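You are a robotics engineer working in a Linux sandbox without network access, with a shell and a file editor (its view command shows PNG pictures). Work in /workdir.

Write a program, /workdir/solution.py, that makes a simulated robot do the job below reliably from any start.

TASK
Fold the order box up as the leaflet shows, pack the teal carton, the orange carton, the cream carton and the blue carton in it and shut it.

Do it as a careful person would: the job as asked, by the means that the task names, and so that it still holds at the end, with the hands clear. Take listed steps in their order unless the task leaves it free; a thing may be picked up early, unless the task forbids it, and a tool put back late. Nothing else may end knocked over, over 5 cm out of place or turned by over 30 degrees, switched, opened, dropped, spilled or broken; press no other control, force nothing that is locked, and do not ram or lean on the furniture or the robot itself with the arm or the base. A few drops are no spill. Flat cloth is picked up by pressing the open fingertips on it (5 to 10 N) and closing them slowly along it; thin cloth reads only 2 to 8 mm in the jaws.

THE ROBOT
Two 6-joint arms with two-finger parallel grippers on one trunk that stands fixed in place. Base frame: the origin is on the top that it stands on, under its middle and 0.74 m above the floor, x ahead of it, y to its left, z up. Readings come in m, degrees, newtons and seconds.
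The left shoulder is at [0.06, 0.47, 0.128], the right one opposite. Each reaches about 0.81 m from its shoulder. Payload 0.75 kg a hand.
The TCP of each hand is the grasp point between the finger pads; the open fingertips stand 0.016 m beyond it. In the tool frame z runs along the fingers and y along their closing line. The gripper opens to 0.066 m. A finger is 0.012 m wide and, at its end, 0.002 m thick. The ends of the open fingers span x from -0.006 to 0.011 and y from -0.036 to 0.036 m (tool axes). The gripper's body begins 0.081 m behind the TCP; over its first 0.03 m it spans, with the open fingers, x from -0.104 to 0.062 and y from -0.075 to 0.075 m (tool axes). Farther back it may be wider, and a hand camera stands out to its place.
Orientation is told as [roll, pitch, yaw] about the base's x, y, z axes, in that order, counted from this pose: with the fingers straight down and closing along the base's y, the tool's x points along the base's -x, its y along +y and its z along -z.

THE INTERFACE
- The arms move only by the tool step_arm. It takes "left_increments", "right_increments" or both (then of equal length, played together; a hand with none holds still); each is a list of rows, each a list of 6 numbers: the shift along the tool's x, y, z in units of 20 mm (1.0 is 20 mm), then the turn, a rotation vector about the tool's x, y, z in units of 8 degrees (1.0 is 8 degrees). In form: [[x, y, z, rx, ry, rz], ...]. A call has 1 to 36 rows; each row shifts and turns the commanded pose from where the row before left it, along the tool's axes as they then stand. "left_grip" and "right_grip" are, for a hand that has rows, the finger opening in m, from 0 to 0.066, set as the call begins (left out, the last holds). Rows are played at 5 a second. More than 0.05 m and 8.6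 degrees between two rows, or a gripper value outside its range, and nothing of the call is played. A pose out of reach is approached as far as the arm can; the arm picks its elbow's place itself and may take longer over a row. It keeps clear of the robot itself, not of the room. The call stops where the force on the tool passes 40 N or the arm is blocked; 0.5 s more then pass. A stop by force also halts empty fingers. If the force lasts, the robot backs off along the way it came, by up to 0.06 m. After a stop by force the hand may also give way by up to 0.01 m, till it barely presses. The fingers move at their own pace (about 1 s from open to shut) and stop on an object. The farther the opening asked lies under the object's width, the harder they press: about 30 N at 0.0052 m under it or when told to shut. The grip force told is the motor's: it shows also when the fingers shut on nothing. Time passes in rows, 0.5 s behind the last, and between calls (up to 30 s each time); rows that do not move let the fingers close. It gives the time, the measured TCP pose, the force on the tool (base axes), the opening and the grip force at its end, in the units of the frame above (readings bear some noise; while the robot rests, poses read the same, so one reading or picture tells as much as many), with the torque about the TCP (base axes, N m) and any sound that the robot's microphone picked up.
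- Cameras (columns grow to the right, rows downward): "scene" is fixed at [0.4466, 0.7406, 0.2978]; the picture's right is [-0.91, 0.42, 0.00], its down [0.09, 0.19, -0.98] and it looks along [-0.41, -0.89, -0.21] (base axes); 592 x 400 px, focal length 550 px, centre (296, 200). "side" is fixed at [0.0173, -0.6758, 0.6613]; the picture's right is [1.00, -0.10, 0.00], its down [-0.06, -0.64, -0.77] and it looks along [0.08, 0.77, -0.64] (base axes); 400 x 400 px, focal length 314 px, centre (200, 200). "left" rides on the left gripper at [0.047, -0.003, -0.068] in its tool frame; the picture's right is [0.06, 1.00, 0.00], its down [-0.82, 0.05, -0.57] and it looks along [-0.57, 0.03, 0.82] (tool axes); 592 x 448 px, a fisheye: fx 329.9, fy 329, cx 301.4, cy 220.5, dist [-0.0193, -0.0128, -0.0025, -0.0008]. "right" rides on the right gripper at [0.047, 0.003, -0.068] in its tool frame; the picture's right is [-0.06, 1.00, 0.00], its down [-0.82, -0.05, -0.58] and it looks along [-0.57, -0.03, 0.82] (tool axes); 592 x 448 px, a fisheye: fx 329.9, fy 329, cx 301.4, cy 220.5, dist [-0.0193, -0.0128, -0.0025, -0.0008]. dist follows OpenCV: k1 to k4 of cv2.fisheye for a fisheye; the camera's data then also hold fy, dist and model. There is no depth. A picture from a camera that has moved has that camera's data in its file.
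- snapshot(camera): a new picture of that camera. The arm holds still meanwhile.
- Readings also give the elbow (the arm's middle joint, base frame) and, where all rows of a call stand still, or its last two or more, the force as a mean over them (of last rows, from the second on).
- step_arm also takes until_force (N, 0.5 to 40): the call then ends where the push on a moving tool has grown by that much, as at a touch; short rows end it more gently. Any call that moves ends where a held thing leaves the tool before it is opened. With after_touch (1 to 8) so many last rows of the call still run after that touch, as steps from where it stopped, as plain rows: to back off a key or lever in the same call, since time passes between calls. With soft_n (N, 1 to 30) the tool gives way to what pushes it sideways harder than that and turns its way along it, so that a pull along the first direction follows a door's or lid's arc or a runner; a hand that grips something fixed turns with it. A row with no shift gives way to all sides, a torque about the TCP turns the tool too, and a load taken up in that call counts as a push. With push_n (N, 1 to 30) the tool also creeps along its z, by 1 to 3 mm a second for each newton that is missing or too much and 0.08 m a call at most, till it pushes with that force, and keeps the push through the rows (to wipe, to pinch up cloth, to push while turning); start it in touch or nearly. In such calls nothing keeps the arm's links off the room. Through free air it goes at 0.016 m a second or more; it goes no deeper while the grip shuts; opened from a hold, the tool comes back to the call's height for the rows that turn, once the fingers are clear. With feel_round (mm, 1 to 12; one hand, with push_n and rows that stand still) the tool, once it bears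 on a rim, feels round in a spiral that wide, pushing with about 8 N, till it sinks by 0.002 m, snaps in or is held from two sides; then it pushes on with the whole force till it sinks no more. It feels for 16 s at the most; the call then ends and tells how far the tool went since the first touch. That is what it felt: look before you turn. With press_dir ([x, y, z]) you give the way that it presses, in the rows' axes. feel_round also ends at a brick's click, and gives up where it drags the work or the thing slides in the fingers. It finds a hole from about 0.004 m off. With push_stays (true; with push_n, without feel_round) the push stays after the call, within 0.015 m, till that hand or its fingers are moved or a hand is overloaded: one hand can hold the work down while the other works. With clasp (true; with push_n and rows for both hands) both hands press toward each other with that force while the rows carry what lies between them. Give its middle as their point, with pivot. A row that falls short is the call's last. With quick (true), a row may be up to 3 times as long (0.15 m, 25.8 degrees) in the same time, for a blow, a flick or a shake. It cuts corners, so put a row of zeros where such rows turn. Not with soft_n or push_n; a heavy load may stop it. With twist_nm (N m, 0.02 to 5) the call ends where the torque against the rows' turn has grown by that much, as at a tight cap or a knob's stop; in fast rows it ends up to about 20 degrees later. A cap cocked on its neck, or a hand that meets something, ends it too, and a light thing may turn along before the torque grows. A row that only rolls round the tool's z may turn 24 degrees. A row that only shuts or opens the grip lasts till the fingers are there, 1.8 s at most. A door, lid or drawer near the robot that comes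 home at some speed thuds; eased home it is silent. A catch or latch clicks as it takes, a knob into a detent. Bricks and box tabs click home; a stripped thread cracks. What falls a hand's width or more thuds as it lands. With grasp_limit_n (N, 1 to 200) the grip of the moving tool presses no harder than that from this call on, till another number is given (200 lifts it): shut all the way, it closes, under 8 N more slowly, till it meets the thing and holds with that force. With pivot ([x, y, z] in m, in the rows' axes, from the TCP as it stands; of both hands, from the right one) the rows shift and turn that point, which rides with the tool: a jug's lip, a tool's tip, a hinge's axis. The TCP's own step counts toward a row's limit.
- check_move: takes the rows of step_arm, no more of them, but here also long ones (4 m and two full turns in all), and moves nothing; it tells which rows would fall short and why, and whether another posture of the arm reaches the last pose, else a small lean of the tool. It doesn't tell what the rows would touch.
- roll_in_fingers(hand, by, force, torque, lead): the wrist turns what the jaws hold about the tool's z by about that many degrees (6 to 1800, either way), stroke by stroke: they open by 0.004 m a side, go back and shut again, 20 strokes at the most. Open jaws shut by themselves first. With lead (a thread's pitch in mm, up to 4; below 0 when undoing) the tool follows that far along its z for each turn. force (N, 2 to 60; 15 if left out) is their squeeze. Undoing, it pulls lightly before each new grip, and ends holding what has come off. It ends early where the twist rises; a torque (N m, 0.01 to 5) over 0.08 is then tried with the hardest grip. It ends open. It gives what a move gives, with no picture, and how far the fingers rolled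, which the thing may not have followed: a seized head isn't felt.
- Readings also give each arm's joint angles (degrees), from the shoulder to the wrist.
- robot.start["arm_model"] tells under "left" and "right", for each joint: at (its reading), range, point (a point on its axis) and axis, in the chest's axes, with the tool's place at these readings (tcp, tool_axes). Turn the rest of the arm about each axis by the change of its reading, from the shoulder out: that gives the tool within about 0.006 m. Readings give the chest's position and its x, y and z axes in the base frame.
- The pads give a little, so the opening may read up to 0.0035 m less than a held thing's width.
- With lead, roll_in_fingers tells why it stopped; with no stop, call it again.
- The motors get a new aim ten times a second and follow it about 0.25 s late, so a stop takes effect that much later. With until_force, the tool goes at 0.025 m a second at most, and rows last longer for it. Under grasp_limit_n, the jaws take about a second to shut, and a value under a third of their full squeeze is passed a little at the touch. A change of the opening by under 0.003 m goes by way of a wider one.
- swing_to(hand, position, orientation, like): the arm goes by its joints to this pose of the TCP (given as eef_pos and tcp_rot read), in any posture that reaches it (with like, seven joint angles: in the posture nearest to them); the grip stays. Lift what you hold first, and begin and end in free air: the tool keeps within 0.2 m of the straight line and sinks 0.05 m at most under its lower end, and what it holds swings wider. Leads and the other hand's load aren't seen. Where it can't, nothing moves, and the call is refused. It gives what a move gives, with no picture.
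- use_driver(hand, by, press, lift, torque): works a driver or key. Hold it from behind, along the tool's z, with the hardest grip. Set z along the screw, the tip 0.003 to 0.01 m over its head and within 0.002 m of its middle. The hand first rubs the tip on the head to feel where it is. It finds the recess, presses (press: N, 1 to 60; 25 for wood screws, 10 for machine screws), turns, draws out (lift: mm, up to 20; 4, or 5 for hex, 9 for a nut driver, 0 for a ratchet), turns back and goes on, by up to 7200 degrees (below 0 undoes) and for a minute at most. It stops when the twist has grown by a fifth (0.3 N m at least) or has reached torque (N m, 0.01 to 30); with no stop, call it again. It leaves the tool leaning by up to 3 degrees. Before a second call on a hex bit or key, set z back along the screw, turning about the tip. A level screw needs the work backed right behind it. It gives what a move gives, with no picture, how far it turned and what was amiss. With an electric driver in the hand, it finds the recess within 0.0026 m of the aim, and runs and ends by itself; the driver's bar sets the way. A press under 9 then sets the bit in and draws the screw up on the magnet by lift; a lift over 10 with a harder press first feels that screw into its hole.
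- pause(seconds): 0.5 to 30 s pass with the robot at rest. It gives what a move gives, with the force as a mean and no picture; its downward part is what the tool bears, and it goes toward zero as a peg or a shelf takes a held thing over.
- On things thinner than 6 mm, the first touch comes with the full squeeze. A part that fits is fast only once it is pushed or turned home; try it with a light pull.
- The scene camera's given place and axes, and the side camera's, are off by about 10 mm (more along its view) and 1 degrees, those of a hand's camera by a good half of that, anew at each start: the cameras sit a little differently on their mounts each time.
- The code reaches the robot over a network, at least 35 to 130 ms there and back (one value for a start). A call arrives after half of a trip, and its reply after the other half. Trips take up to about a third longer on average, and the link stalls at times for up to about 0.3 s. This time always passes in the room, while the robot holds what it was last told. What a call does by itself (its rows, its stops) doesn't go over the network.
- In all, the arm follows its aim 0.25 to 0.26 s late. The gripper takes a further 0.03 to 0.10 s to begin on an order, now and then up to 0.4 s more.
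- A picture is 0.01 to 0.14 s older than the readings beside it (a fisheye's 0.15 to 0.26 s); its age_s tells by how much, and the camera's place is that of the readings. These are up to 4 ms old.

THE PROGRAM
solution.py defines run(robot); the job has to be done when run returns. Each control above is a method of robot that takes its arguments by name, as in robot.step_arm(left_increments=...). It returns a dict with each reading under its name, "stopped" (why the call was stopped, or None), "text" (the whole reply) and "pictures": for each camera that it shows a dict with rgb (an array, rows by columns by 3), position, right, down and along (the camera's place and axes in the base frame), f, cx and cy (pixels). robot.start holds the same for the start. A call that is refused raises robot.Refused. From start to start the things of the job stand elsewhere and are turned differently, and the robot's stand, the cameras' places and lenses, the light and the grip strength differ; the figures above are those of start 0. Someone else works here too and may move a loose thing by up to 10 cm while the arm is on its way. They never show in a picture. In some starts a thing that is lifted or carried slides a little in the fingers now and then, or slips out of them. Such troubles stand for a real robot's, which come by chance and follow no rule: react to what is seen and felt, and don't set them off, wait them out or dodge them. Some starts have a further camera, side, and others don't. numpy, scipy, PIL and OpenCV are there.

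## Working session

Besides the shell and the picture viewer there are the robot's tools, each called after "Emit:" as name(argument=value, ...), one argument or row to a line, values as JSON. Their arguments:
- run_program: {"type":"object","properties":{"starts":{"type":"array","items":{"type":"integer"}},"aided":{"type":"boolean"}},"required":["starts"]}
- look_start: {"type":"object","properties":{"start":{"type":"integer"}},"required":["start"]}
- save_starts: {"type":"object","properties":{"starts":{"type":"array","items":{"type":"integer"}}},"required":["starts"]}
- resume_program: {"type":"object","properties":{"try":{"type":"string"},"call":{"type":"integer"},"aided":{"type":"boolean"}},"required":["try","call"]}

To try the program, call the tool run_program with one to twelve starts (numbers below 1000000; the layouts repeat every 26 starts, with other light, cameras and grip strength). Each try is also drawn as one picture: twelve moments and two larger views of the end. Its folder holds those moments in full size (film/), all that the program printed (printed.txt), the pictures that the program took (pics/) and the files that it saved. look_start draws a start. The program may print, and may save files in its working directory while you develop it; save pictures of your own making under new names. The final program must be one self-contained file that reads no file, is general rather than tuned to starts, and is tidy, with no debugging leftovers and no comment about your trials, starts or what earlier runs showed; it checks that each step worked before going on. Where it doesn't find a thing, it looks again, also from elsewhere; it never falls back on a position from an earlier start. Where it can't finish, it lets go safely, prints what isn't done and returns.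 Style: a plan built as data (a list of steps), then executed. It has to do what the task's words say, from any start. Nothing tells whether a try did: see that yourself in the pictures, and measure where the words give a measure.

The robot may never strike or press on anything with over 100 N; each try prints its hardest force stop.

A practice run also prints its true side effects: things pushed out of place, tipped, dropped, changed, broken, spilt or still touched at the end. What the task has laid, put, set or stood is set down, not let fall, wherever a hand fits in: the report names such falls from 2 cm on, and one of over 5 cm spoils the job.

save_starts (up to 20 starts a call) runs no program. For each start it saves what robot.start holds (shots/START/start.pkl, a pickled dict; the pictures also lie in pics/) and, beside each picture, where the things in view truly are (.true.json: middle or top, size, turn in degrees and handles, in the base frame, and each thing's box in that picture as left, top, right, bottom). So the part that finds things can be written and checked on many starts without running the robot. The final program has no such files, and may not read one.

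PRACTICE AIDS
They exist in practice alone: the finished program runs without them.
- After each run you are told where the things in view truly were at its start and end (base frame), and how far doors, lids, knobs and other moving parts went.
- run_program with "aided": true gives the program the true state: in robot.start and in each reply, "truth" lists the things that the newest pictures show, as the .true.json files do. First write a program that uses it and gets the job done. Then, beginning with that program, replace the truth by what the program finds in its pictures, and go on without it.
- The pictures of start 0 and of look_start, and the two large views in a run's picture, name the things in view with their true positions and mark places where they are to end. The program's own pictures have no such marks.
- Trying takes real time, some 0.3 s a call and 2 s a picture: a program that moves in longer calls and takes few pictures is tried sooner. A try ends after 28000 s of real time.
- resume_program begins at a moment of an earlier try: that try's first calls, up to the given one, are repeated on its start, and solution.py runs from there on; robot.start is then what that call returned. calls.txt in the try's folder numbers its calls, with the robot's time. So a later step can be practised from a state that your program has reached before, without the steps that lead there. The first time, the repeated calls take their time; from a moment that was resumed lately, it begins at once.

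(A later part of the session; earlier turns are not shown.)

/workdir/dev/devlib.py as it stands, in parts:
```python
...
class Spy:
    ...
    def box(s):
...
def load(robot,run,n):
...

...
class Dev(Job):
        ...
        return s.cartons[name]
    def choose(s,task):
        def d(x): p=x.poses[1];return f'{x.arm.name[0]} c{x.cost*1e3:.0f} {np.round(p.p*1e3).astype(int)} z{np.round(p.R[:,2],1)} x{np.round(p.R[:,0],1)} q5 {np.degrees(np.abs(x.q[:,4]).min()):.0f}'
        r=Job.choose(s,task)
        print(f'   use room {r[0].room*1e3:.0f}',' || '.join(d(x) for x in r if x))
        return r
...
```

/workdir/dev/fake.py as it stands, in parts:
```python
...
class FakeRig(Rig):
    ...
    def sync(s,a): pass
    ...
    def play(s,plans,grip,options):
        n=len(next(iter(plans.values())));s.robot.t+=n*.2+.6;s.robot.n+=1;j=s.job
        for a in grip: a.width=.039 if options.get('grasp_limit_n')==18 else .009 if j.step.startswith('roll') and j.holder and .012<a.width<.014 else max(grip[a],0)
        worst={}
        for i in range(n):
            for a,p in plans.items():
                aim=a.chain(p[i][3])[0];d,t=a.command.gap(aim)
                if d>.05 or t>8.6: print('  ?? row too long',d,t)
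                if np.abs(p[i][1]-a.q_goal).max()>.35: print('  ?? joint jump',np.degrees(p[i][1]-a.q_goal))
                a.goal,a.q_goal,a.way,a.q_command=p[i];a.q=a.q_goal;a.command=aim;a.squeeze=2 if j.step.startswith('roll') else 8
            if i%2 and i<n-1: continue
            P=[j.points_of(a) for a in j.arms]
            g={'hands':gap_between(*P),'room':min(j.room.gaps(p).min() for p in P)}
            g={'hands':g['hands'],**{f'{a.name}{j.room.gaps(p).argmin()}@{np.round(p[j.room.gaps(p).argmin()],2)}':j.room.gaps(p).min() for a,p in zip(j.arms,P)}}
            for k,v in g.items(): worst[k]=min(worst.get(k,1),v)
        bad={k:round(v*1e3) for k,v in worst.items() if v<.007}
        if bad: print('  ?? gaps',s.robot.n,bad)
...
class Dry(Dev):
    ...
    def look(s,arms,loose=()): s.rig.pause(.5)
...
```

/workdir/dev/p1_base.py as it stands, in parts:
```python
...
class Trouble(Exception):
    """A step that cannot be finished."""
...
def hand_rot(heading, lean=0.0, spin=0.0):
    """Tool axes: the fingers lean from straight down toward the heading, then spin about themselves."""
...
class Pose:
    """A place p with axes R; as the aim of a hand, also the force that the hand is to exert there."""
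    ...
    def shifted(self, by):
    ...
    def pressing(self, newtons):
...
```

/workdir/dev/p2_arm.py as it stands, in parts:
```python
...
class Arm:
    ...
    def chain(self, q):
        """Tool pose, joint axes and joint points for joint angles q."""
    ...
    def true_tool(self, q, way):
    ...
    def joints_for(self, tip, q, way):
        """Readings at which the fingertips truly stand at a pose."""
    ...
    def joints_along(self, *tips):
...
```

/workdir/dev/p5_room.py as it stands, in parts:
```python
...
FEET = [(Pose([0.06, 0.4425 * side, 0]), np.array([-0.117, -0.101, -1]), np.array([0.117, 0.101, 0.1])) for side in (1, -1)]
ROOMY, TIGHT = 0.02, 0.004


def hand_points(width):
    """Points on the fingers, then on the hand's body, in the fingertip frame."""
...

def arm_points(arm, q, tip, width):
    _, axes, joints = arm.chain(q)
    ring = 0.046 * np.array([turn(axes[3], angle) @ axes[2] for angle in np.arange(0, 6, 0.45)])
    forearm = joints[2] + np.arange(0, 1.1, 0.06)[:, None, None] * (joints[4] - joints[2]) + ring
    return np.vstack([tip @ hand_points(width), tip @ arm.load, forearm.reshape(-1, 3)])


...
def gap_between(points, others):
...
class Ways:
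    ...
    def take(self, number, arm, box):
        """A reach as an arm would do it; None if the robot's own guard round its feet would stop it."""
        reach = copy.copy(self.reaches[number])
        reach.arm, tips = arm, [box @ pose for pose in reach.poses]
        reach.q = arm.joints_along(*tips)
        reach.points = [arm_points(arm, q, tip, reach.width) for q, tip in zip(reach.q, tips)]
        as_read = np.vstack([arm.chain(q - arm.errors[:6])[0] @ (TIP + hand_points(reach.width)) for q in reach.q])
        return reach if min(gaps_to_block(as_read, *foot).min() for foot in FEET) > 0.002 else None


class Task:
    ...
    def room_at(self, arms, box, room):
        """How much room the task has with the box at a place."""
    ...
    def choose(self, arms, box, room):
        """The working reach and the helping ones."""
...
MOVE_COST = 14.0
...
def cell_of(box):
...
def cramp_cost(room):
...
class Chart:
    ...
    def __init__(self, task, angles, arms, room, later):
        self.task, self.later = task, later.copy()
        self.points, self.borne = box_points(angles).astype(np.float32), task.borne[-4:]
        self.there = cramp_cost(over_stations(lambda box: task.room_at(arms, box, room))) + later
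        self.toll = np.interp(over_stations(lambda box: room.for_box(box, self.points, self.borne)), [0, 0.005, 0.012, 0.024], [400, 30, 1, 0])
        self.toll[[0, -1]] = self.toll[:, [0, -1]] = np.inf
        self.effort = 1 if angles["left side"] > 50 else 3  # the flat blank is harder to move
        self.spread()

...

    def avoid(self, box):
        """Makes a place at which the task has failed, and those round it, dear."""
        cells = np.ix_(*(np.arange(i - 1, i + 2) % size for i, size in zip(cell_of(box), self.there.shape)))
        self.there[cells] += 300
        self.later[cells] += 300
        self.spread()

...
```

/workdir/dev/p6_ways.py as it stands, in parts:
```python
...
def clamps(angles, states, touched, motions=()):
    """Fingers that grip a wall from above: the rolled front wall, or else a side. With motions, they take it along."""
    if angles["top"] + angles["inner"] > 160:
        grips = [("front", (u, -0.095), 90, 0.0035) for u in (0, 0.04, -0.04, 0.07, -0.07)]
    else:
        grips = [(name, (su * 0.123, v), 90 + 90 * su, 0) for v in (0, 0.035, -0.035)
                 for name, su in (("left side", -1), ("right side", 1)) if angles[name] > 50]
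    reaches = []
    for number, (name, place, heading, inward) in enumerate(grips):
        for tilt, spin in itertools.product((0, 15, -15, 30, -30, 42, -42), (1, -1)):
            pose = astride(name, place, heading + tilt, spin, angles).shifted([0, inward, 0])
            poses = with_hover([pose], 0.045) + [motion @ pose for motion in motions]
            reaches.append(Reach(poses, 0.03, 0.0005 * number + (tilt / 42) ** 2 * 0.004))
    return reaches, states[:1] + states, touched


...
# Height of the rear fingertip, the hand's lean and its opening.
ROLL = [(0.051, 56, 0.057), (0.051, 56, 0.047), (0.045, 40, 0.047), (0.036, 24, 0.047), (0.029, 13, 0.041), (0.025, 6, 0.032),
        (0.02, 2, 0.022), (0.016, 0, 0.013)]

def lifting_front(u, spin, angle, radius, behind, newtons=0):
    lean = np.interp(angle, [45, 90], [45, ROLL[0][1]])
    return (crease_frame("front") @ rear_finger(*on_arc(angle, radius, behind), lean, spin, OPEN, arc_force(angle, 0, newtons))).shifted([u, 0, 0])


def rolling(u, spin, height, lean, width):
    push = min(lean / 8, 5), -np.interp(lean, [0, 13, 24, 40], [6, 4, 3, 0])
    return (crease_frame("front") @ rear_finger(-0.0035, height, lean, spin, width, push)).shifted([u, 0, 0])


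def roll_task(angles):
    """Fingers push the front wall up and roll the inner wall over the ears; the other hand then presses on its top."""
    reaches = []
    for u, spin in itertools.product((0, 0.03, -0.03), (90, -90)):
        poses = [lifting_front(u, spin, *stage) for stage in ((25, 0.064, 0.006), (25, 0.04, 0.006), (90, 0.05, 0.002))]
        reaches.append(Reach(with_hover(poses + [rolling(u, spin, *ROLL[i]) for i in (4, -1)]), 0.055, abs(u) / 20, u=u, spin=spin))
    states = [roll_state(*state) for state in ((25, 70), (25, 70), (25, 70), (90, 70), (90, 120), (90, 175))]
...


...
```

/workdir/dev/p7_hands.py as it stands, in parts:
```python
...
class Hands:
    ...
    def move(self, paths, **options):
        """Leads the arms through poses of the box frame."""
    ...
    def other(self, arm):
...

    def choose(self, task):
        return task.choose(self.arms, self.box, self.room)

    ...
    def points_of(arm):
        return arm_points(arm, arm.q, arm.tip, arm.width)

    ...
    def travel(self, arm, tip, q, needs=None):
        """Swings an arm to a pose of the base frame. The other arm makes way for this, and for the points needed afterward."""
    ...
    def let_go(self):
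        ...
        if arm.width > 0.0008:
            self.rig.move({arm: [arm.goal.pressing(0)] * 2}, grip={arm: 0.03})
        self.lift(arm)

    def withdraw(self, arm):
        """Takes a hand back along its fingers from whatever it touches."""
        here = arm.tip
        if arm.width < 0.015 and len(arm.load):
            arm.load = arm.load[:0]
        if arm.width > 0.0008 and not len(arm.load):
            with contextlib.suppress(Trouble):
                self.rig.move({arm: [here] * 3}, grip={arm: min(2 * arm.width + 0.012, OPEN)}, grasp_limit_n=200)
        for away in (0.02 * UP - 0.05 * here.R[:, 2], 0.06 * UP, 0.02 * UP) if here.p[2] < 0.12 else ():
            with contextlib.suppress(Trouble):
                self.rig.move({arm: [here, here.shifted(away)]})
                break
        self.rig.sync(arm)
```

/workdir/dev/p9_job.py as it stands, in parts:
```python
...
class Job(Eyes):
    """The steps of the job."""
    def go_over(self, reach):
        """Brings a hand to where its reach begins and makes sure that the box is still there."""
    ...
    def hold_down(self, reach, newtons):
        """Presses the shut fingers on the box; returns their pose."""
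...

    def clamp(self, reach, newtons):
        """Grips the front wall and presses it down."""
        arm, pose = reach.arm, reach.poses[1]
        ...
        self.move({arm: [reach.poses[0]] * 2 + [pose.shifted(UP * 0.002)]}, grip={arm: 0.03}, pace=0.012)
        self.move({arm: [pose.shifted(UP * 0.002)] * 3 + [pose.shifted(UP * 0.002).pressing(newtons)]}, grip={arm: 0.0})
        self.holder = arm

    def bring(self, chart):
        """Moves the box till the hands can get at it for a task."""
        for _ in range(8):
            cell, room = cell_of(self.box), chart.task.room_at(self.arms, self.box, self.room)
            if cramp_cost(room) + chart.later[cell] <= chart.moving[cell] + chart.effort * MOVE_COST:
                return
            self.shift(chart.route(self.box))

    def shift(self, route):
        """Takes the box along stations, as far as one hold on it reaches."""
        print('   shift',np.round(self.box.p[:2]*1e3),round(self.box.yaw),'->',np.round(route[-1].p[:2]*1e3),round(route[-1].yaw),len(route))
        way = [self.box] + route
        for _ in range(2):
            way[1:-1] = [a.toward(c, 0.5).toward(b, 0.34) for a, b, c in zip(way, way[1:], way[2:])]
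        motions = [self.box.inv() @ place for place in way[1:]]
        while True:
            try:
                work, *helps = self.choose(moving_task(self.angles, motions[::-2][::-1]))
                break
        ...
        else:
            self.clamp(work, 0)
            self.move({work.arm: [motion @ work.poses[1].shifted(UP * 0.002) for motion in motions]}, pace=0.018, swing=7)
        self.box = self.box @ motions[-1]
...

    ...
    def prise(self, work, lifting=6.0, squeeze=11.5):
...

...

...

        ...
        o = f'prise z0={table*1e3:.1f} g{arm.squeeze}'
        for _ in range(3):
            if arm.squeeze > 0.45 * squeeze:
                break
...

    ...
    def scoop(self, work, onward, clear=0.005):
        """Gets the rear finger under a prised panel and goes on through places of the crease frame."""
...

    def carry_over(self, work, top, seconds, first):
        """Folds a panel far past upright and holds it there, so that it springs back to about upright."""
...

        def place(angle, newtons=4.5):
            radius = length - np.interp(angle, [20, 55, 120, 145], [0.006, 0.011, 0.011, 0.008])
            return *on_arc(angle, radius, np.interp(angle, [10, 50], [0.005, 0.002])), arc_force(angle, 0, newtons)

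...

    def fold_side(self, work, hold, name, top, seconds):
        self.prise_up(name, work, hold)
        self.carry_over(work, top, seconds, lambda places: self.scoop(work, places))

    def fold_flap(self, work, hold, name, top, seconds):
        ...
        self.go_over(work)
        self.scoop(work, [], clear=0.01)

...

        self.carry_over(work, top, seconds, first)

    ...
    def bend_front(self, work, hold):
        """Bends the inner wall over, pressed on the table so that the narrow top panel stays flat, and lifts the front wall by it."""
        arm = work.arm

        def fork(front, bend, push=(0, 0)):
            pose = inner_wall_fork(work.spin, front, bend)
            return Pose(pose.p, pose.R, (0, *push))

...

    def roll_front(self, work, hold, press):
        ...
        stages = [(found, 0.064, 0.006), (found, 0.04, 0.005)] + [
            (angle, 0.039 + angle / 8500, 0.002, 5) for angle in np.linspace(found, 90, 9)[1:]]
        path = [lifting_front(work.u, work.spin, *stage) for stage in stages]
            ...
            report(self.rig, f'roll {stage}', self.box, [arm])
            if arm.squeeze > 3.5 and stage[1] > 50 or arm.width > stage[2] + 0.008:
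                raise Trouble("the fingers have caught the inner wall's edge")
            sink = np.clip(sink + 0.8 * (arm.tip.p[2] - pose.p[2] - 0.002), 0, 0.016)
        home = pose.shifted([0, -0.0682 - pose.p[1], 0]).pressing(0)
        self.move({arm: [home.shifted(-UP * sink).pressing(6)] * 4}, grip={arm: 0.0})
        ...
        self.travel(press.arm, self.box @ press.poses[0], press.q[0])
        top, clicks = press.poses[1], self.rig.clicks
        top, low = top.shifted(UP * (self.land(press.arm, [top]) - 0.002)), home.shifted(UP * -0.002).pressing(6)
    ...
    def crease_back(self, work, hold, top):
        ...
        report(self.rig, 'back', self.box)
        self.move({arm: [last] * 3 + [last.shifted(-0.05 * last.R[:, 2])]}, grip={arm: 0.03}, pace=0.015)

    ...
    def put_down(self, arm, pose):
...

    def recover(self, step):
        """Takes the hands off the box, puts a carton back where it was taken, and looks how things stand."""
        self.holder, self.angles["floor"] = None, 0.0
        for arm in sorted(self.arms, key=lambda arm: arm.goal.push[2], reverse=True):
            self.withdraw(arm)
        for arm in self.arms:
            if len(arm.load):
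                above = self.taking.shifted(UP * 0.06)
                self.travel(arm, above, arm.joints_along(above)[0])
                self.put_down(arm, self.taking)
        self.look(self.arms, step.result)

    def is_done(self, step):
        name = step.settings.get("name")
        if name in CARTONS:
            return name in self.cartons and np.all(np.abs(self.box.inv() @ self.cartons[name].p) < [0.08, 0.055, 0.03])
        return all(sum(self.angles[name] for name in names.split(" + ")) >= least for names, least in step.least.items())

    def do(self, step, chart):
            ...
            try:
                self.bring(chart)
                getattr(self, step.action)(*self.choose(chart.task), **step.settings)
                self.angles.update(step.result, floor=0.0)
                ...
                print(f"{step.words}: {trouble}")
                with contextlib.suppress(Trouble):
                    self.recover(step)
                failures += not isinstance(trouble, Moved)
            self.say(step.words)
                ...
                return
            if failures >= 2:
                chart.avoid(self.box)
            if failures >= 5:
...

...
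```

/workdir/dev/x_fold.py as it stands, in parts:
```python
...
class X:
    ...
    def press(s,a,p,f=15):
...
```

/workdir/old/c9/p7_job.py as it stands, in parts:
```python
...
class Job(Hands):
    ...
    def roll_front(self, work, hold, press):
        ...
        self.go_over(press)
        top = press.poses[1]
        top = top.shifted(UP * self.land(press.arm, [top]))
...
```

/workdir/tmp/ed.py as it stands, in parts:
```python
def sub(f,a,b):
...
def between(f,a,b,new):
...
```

```bash
cd /workdir; cat > tmp/g2.py <<'EOF'
import sys; sys.path.insert(0,'/workdir/dev')
from devlib import *
H=len(hand_points(0));W=H-50
rows=[]
for r in sorted(glob.glob('runs/05[67]_start*')):
    L=pickle.load(open(r+'/log.pkl','rb'))
    d,extra,truth=pickle.load(open(sorted(glob.glob(r+'/state*.pkl'))[0],'rb'))
    A={}
    for k,v in d.items(): a=Arm.__new__(Arm);a.__dict__.update(v);a.load=np.zeros((0,3));A[k]=a
    for e in L:
        if len(e)!=2: continue
        P={k:arm_points(a,e[1][k]['qc'],a.chain(e[1][k]['qc'])[0]@Pose(TIP),e[1][k]['w']) for k,a in A.items()}
        if np.linalg.norm(P['left'][0]-P['right'][0])>.4: continue
        g=lambda s,t:round(1e3*min(gap_between(P['left'][s],P['right'][t]),gap_between(P['right'][s],P['left'][t])))
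        f,b,w,fo=slice(0,FINGERS),slice(FINGERS,W),slice(W,H),slice(H,None)
        rows.append((r[5:],e[0],g(f,slice(0,W)),g(b,b),g(slice(0,W),w),g(slice(0,H),fo),g(fo,fo)))
for i,n in enumerate(('finger-hand','body-body','hand-wrist','hand-fore','fore-fore')):
    seen=set();o=[]
    for x in sorted(rows,key=lambda x:x[2+i]):
        if (x[0],x[1]//15) not in seen: seen.add((x[0],x[1]//15));o.append(f'{x[0][1:3]}s{x[0][9:]}:{x[1]}={x[2+i]}')
    print(n,*o[:12])
EOF
python3 tmp/g2.py; grep -h "would meet\|refuses" runs/05[67]_*/printed.txt | sed 's/[0-9.]\+//g' | sort | uniq -c
```

```text
finger-hand 56s7:447=2 56s6:358=3 56s2:434=4 56s7:720=4 57s6:374=4 57s6:375=4 56s0:439=5 56s3:448=5 57s0:347=5 56s2:435=6 56s3:470=6 56s6:336=6
body-body 56s2:278=3 56s7:243=3 56s7:328=3 56s7:330=3 56s18:410=4 56s18:508=4 56s18:510=4 56s3:248=5 57s0:266=5 57s2:444=6 57s0:152=7 57s2:235=7
hand-wrist 56s18:513=3 56s7:298=5 56s7:301=5 56s18:507=6 56s7:720=7 56s18:553=9 56s18:532=10 56s18:406=11 57s7:231=11 56s7:546=12 56s18:561=13 56s7:238=15
hand-fore 57s7:231=2 56s18:513=3 56s3:248=5 56s7:546=5 56s18:532=7 56s18:552=7 56s3:236=8 56s7:720=10 56s7:298=11 56s7:301=11 56s7:700=16 56s18:257=17
fore-fore 56s2:278=15 56s3:248=16 56s18:508=22 56s18:510=22 56s18:546=28 56s18:406=32 56s18:555=35 56s7:201=37 57s7:199=38 56s0:1=40 56s0:15=40 56s0:36=40
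      8    !! the robot refuses: it found no way there; nothing moved
      2   !!  ["right hand out of reach, approached as far as the arm can: row  (row : the arm would meet the robot's body; short by  m and  degrees)"]
      5   !!  ['left hand out of reach, approached as far as the arm can: row  (row : the arm would meet the other arm; short by  m and  degrees)']
```

```bash
cd /workdir; grep -nE '^ *(229|230|231)\b' runs/057_start7/calls.txt | cut -c1-260; cat > tmp/g3.py <<'EOF'
import sys; sys.path.insert(0,'/workdir/dev')
from devlib import *
L={e[0]:e[1] for e in pickle.load(open('runs/057_start7/log.pkl','rb')) if len(e)==2}
d,extra,truth=pickle.load(open('runs/057_start7/state207.pkl','rb'))
A={}
for k,v in d.items(): a=Arm.__new__(Arm);a.__dict__.update(v);A[k]=a
l,r=A['left'],A['right'];box=extra['box']
H=len(hand_points(0))
def gap(q,mode):
    P={}
    for a,qq,w in((l,q,0),(r,L[230]['right']['q'],.009)):
        t=(a.true_tool(qq,a.way) if mode=='true' else a.chain(qq)[0])@Pose(TIP);P[a.name]=arm_points(a,qq,t,w)
    return round(cKDTree(P['left']).query(P['right'])[0].min()*1e3)
top=box@Pose([-.06,-.066,.0845],hand_rot(-25,28,90))
for sp in(90,-90):
    top=box@Pose([-.06,-.066,.0845],hand_rot(-25,28,sp));q=l.joints_for(top,l.joints_along(top)[0],l.way);print(box.R.T@top.R[:,0],np.degrees(q),gap(q,'true'),gap(q,'read'))
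    print([ (gap(x,'true'),gap(x,'read')) for x in np.linspace(L[230]['left']['q'],q,25)])
for n in(229,230,231): print(np.degrees(L[n]['left']['q']),box.inv()@(l.chain(L[n]['left']['q'])[0]@TIP))
EOF
python3 tmp/g3.py
```

```text
229:229 423.4 s step_arm
230:230 427.7 s swing_to
231:231 429.9 s step_arm
[ 0.42  0.91 -0.  ] [ 84.57  34.12  69.19 -32.53  74.14  -7.61] 7 6
[(165, 163), (152, 144), (125, 117), (101, 95), (81, 78), (67, 68), (60, 65), (60, 66), (62, 70), (67, 76), (74, 80), (72, 78), (69, 75), (66, 73), (63, 68), (57, 64), (52, 61), (50, 58), (46, 55), (47, 56), (47, 49), (41, 40), (31, 31), (21, 19), (7, 6)]
[-0.42 -0.91 -0.  ] [ 84.38  32.53  71.94 147.28 -68.45  -7.18] 10 7
[(165, 163), (158, 156), (151, 148), (144, 141), (137, 134), (129, 126), (121, 119), (114, 111), (106, 103), (98, 95), (90, 87), (82, 79), (74, 71), (67, 63), (59, 56), (52, 48), (46, 42), (41, 37), (33, 30), (27, 23), (23, 19), (18, 15), (16, 11), (12, 8), (10, 7)]
[ 71.12  14.21 101.37  -3.12  52.09 -94.36] [-0.03  0.02  0.06]
[102.22   4.31  94.9  147.82 -81.11   6.22] [-0.15  0.08  0.19]
[ 85.92  29.71  74.17 147.49 -69.43  -5.52] [-0.07 -0.07  0.1 ]
```

```bash
cd /workdir; cat > tmp/e1.py <<'EOF'
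import sys; sys.path.insert(0,'tmp')
from ed import *
W='dev/p6_ways.py';J='dev/p9_job.py';R='dev/p5_room.py';H='dev/p7_hands.py'
# roll
between(W,'ROLL = [','def lifting_front','''ROLL = [(0.045, 56, 0.057), (0.044, 56, 0.047), (0.04, 42, 0.045), (0.035, 28, 0.043), (0.031, 17, 0.037), (0.028, 9, 0.029),
        (0.023, 3, 0.021), (0.017, 0, 0.013)]


''')
sub(W,'-np.interp(lean, [0, 13, 24, 40], [6, 4, 3, 0])','-np.interp(lean, [0, 3, 9], [6, 4, 0])')
sub(W,'(90, 0.05, 0.002))]','(90, 0.044, 0.002))]')
sub(J,'(angle, 0.039 + angle / 8500, 0.002, 5)','(angle, 0.039 + angle / 18000, 0.002, 5)')
sub(J,'''            if arm.squeeze > 3.5 and stage[1] > 50 or arm.width > stage[2] + 0.008:
                raise Trouble("the fingers have caught the inner wall's edge")
            sink = np.clip(sink + 0.8 * (arm.tip.p[2] - pose.p[2] - 0.002), 0, 0.016)
''','''            if arm.squeeze > 3.5 and stage[1] > 50 or arm.width > stage[2] + 0.01:
                raise Trouble("the fingers have caught the inner wall's edge")
            sink = np.clip(sink + 0.7 * (arm.tip.p[2] - pose.p[2] - 0.003), 0, 0.016)
        if arm.squeeze < 7:
            raise Trouble("the inner wall has not come along")
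''')
sub(J,'''        arm = work.arm
        self.hold_down(hold, 20)
        self.go_over(work)
        found''','''        arm, clicks = work.arm, self.rig.clicks
        self.hold_down(hold, 20)
        self.go_over(work)
        found''')
sub(J,'top, clicks = press.poses[1], self.rig.clicks','top = press.poses[1]')
# flaps
sub(J,'self.scoop(work, [], clear=0.01)','self.scoop(work, [(0.011 - work.length, 0.006)], clear=0.01)')
sub(J,'def carry_over(self, work, top, seconds, first):','def carry_over(self, work, top, seconds, inset, first):')
sub(J,'[0.006, 0.011, 0.011, 0.008]','[inset, 0.011, 0.011, 0.008]')
sub(J,'self.carry_over(work, top, seconds, lambda','self.carry_over(work, top, seconds, 0.006, lambda')
sub(J,'self.carry_over(work, top, seconds, first)','self.carry_over(work, top, seconds, 0.011, first)')
# prise
sub(J,'''        for _ in range(3):
            if arm.squeeze > 0.45 * squeeze:''','''        for _ in range(3):
            if arm.squeeze > 0.45 * squeeze or push > 21:''')
# clamp
sub(J,'''    def clamp(self, reach, newtons):
        """Grips the front wall and presses it down."""''','''    def clamp(self, reach):
        """Grips a wall; the rolled one gently, as a hard grip would draw its tabs up."""''')
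sub(J,'''        self.move({arm: [pose.shifted(UP * 0.002)] * 3 + [pose.shifted(UP * 0.002).pressing(newtons)]}, grip={arm: 0.0})
''','''        self.move({arm: [pose.shifted(UP * 0.002)] * 5}, grip={arm: 0.0}, grasp_limit_n=reach.squeeze)
''')
sub(J,'self.clamp(work, 0)\n            self.move','self.clamp(work)\n            self.move')
sub(J,'self.clamp(work, 0)\n        self.holder','self.clamp(work)\n        self.holder')
sub(J,'''[last.shifted(-0.05 * last.R[:, 2])]}, grip={arm: 0.03}, pace=0.015)''','''[last.shifted(-0.05 * last.R[:, 2])]}, grip={arm: 0.03}, pace=0.015, grasp_limit_n=200)''')
sub(H,'self.rig.move({arm: [arm.goal.pressing(0)] * 2}, grip={arm: 0.03})','self.rig.move({arm: [arm.goal.pressing(0)] * 2}, grip={arm: 0.03}, grasp_limit_n=200)')
sub(W,'0.0005 * number + (tilt / 42) ** 2 * 0.004))','0.0005 * number + (tilt / 42) ** 2 * 0.004, squeeze=14 if inward else 200))')
# room
sub(R,'def arm_points(arm, q, tip, width):\n','def arm_points(arm, q, tip, width, girth=0.046):\n')
sub(R,'ring = 0.046 *','ring = girth *')
sub(R,'ROOMY, TIGHT = 0.02, 0.004','ROOMY, TIGHT = 0.02, 0.004\nGUARD = 0.057  # radius round a forearm that the robot keeps the other arm out of')
sub(R,'reach.points = [arm_points(arm, q, tip, reach.width) for','reach.points = [arm_points(arm, q, tip, reach.width, GUARD) for')
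sub(H,'return arm_points(arm, arm.q, arm.tip, arm.width)','return arm_points(arm, arm.q, arm.tip, arm.width, GUARD - 0.003)')
sub(R,'[0, 0.005, 0.012, 0.024], [400, 30, 1, 0])','[0, 0.005, 0.012, 0.024, 0.044], [400, 30, 4, 1.5, 0])')
between(J,'    def bring(self','    def shift(self','''    def bring(self, chart):
        """Moves the box till the hands can get at it for a task; returns their reaches."""
        for _ in range(14):
            cell, room = cell_of(self.box), chart.task.room_at(self.arms, self.box, self.room)
            route = [] if cramp_cost(room) + chart.later[cell] <= chart.moving[cell] + chart.effort * MOVE_COST else chart.route(self.box)
            place = route[-1] if route else self.box
            try:
                reaches = self.choose(chart.task, place)
            except Trouble:
                print('   no room at', place.p * 1e3, place.yaw)
                chart.avoid(place, 0)
                continue
            if not route:
                return reaches
            self.shift(route)
        raise Trouble("there is no place with room for the hands")

''')
sub(H,'''    def choose(self, task):
        return task.choose(self.arms, self.box, self.room)''','''    def choose(self, task, box=None):
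        return task.choose(self.arms, box or self.box, self.room)''')
sub(R,'''    def avoid(self, box):
        """Makes a place at which the task has failed, and those round it, dear."""
        cells = np.ix_(*(np.arange(i - 1, i + 2) % size for i, size in zip(cell_of(box), self.there.shape)))''','''    def avoid(self, box, around):
        """Makes a place at which the task has failed dear, and so many stations around it."""
        cells = np.ix_(*(np.arange(i - around, i + around + 1) % size for i, size in zip(cell_of(box), self.there.shape)))''')
between(J,'    def recover(self','    def is_done','''    def recover(self, step):
        """Takes the hands off the box, puts a carton back where it was taken, and looks how things stand."""
        self.holder, self.angles["floor"] = None, 0.0
        stuck = sorted(self.arms, key=lambda arm: arm.goal.push[2], reverse=True)
        for _ in range(2):
            stuck = [arm for arm in stuck if not self.withdraw(arm)]
        if stuck:
            raise Trouble(f"the {stuck[0].name} hand does not come free")
        for arm in self.arms:
            if len(arm.load):
                above = self.taking.shifted(UP * 0.06)
                self.travel(arm, above, arm.joints_along(above)[0])
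                self.put_down(arm, self.taking)
        self.look(self.arms, step.result)

''')
sub(J,'''                self.bring(chart)
                getattr(self, step.action)(*self.choose(chart.task), **step.settings)''','''                getattr(self, step.action)(*self.bring(chart), **step.settings)''')
sub(J,'''                with contextlib.suppress(Trouble):
                    self.recover(step)
''','''                self.recover(step)
''')
sub(J,'''            if failures >= 2:
                chart.avoid(self.box)''','''            if failures >= 2 and self.angles["lid"] < 25:
                chart.avoid(self.box, 1)''')
between(H,'    def withdraw(self','        self.rig.sync(arm)','''    def withdraw(self, arm):
        """Takes a hand back along its fingers from whatever it touches; tells whether it has come free."""
        here = arm.tip
        apart = (here.p - self.other(arm).tip.p) * [1, 1, 0]
        if arm.width < 0.015 and len(arm.load):
            arm.load = arm.load[:0]
        if arm.width > 0.0008 and not len(arm.load):
            with contextlib.suppress(Trouble):
                self.rig.move({arm: [here] * 3}, grip={arm: min(2 * arm.width + 0.012, OPEN)}, grasp_limit_n=200)
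        for away in (0.02 * UP - 0.05 * here.R[:, 2], 0.06 * UP, 0.04 * (UP + apart / np.linalg.norm(apart)), 0.02 * UP):
            with contextlib.suppress(Trouble):
                if here.p[2] < 0.16:
                    self.rig.move({arm: [here] * arm.goal.push.any() + [here.shifted(away)]})
                self.rig.sync(arm)
                return True
        return False
XXX''')
sub(H,'XXX        self.rig.sync(arm)\n','')
sub(H,'[here] * arm.goal.push.any()','[here] * bool(arm.goal.push.any())')
sub('dev/devlib.py','''    def choose(s,task):''','''    def choose(s,task,box=None):''')
sub('dev/devlib.py','''r=Job.choose(s,task)
        print(''','''r=Job.choose(s,task,box)
        if box in(None,s.box): print(''')
sub('dev/fake.py',"a.squeeze=2 if j.step.startswith('roll') else 8","a.squeeze=2 if j.step.startswith('roll') and a.width>.02 else 8")
EOF
python3 tmp/e1.py; tail -22 dev/p7_hands.py; for s in 7 18; do OMP_NUM_THREADS=1 timeout 560 python3 dev/fake.py $s go > tmp/f$s.txt 2>&1 & done; wait; for s in 7 18; do grep -A14 '^total' tmp/f$s.txt | grep -E 'total|->\(' ; grep -E '\?\?|: [a-z]|no room' tmp/f$s.txt | grep -v '0@' | cut -c1-160| head -20; tail -2 tmp/f$s.txt; done
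```

```text
        """Takes the holding hand off the box."""
        arm, self.holder = self.holder, None
        if arm.width > 0.0008:
            self.rig.move({arm: [arm.goal.pressing(0)] * 2}, grip={arm: 0.03}, grasp_limit_n=200)
        self.lift(arm)

    def withdraw(self, arm):
        """Takes a hand back along its fingers from whatever it touches; tells whether it has come free."""
        here = arm.tip
        apart = (here.p - self.other(arm).tip.p) * [1, 1, 0]
        if arm.width < 0.015 and len(arm.load):
            arm.load = arm.load[:0]
        if arm.width > 0.0008 and not len(arm.load):
            with contextlib.suppress(Trouble):
                self.rig.move({arm: [here] * 3}, grip={arm: min(2 * arm.width + 0.012, OPEN)}, grasp_limit_n=200)
        for away in (0.02 * UP - 0.05 * here.R[:, 2], 0.06 * UP, 0.04 * (UP + apart / np.linalg.norm(apart)), 0.02 * UP):
            with contextlib.suppress(Trouble):
                if here.p[2] < 0.16:
                    self.rig.move({arm: [here] * bool(arm.goal.push.any()) + [here.shifted(away)]})
                self.rig.sync(arm)
                return True
        return False
total 105 flsu:20 
   ->(24,8,70)n21 toll2/1 frsu:13 trfei:20 trbei:20 tlbei:20 tlfei:20 
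   ->(30,-2,10)n6 toll2/1 bfwu:16 riwiis:20 cbw:20 ffu:14 flwu:16 
   ->(30,-8,40)n3 toll0/0 frwu:20 rl:14 ptc:20 poc:20 pcc:20 pbc:20 sl:20
  ?? gaps 164 {'right557@[-0.02  0.    0.21]': 1, 'right557@[-0.02  0.    0.2 ]': -4, 'right557@[-0.02  0.    0.19]': -7, 'right557@[-0.02  0.    0.18]': -9}
  ?? gaps 165 {'right557@[-0.02  0.01  0.18]': -5, 'right557@[-0.01  0.01  0.18]': 3}
## 266 shut the lid t=629 cpu=109
rss 281
total 1539 
   ->(12,10,-60)n3 toll2/0 flsu:19 frsu:13 
   ->(14,10,-50)n1 toll2/2 trfei:19 trbei:17 
   ->(10,14,-110)n6 toll2/2 tlbei:17 tlfei:20 
   ->(28,8,0)n13 toll400/2 bfwu:5 riwiis:15 
   ->(28,26,150)n17 toll2/3 cbw:17 ffu:20 flwu:20 frwu:20 
   ->(26,2,40)n14 toll0/1 rl:16 ptc:20 poc:20 pcc:20 pbc:20 sl:20
  ?? gaps 88 {'left58@[0.03 0.34 0.1 ]': 6}
## 281 shut the lid t=667 cpu=85
rss 280
```

```bash
cd /workdir; ls; wc -l dev/*.py
```

```text
dev
old
pics
runs
shots
solution.py
start0
tmp
    13 dev/cam0.py
    47 dev/coll.py
    11 dev/cover.py
   142 dev/devlib.py
    52 dev/fake.py
    17 dev/hand.py
    25 dev/kin.py
    28 dev/layouts.py
    55 dev/lib0.py
    13 dev/mont.py
   115 dev/p1_base.py
   269 dev/p2_arm.py
    80 dev/p3_box.py
   198 dev/p4_vision.py
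   257 dev/p5_room.py
   298 dev/p6_ways.py
   117 dev/p7_hands.py
    78 dev/p8_eyes.py
   465 dev/p9_job.py
    50 dev/p9_plan.py
    10 dev/plot.py
    17 dev/probe_fit.py
    21 dev/probe_fit2.py
    96 dev/search.py
     7 dev/smap.py
     9 dev/st.py
    36 dev/station.py
    27 dev/survey0.py
    18 dev/tops.py
    75 dev/x_fold.py
  2646 total
```

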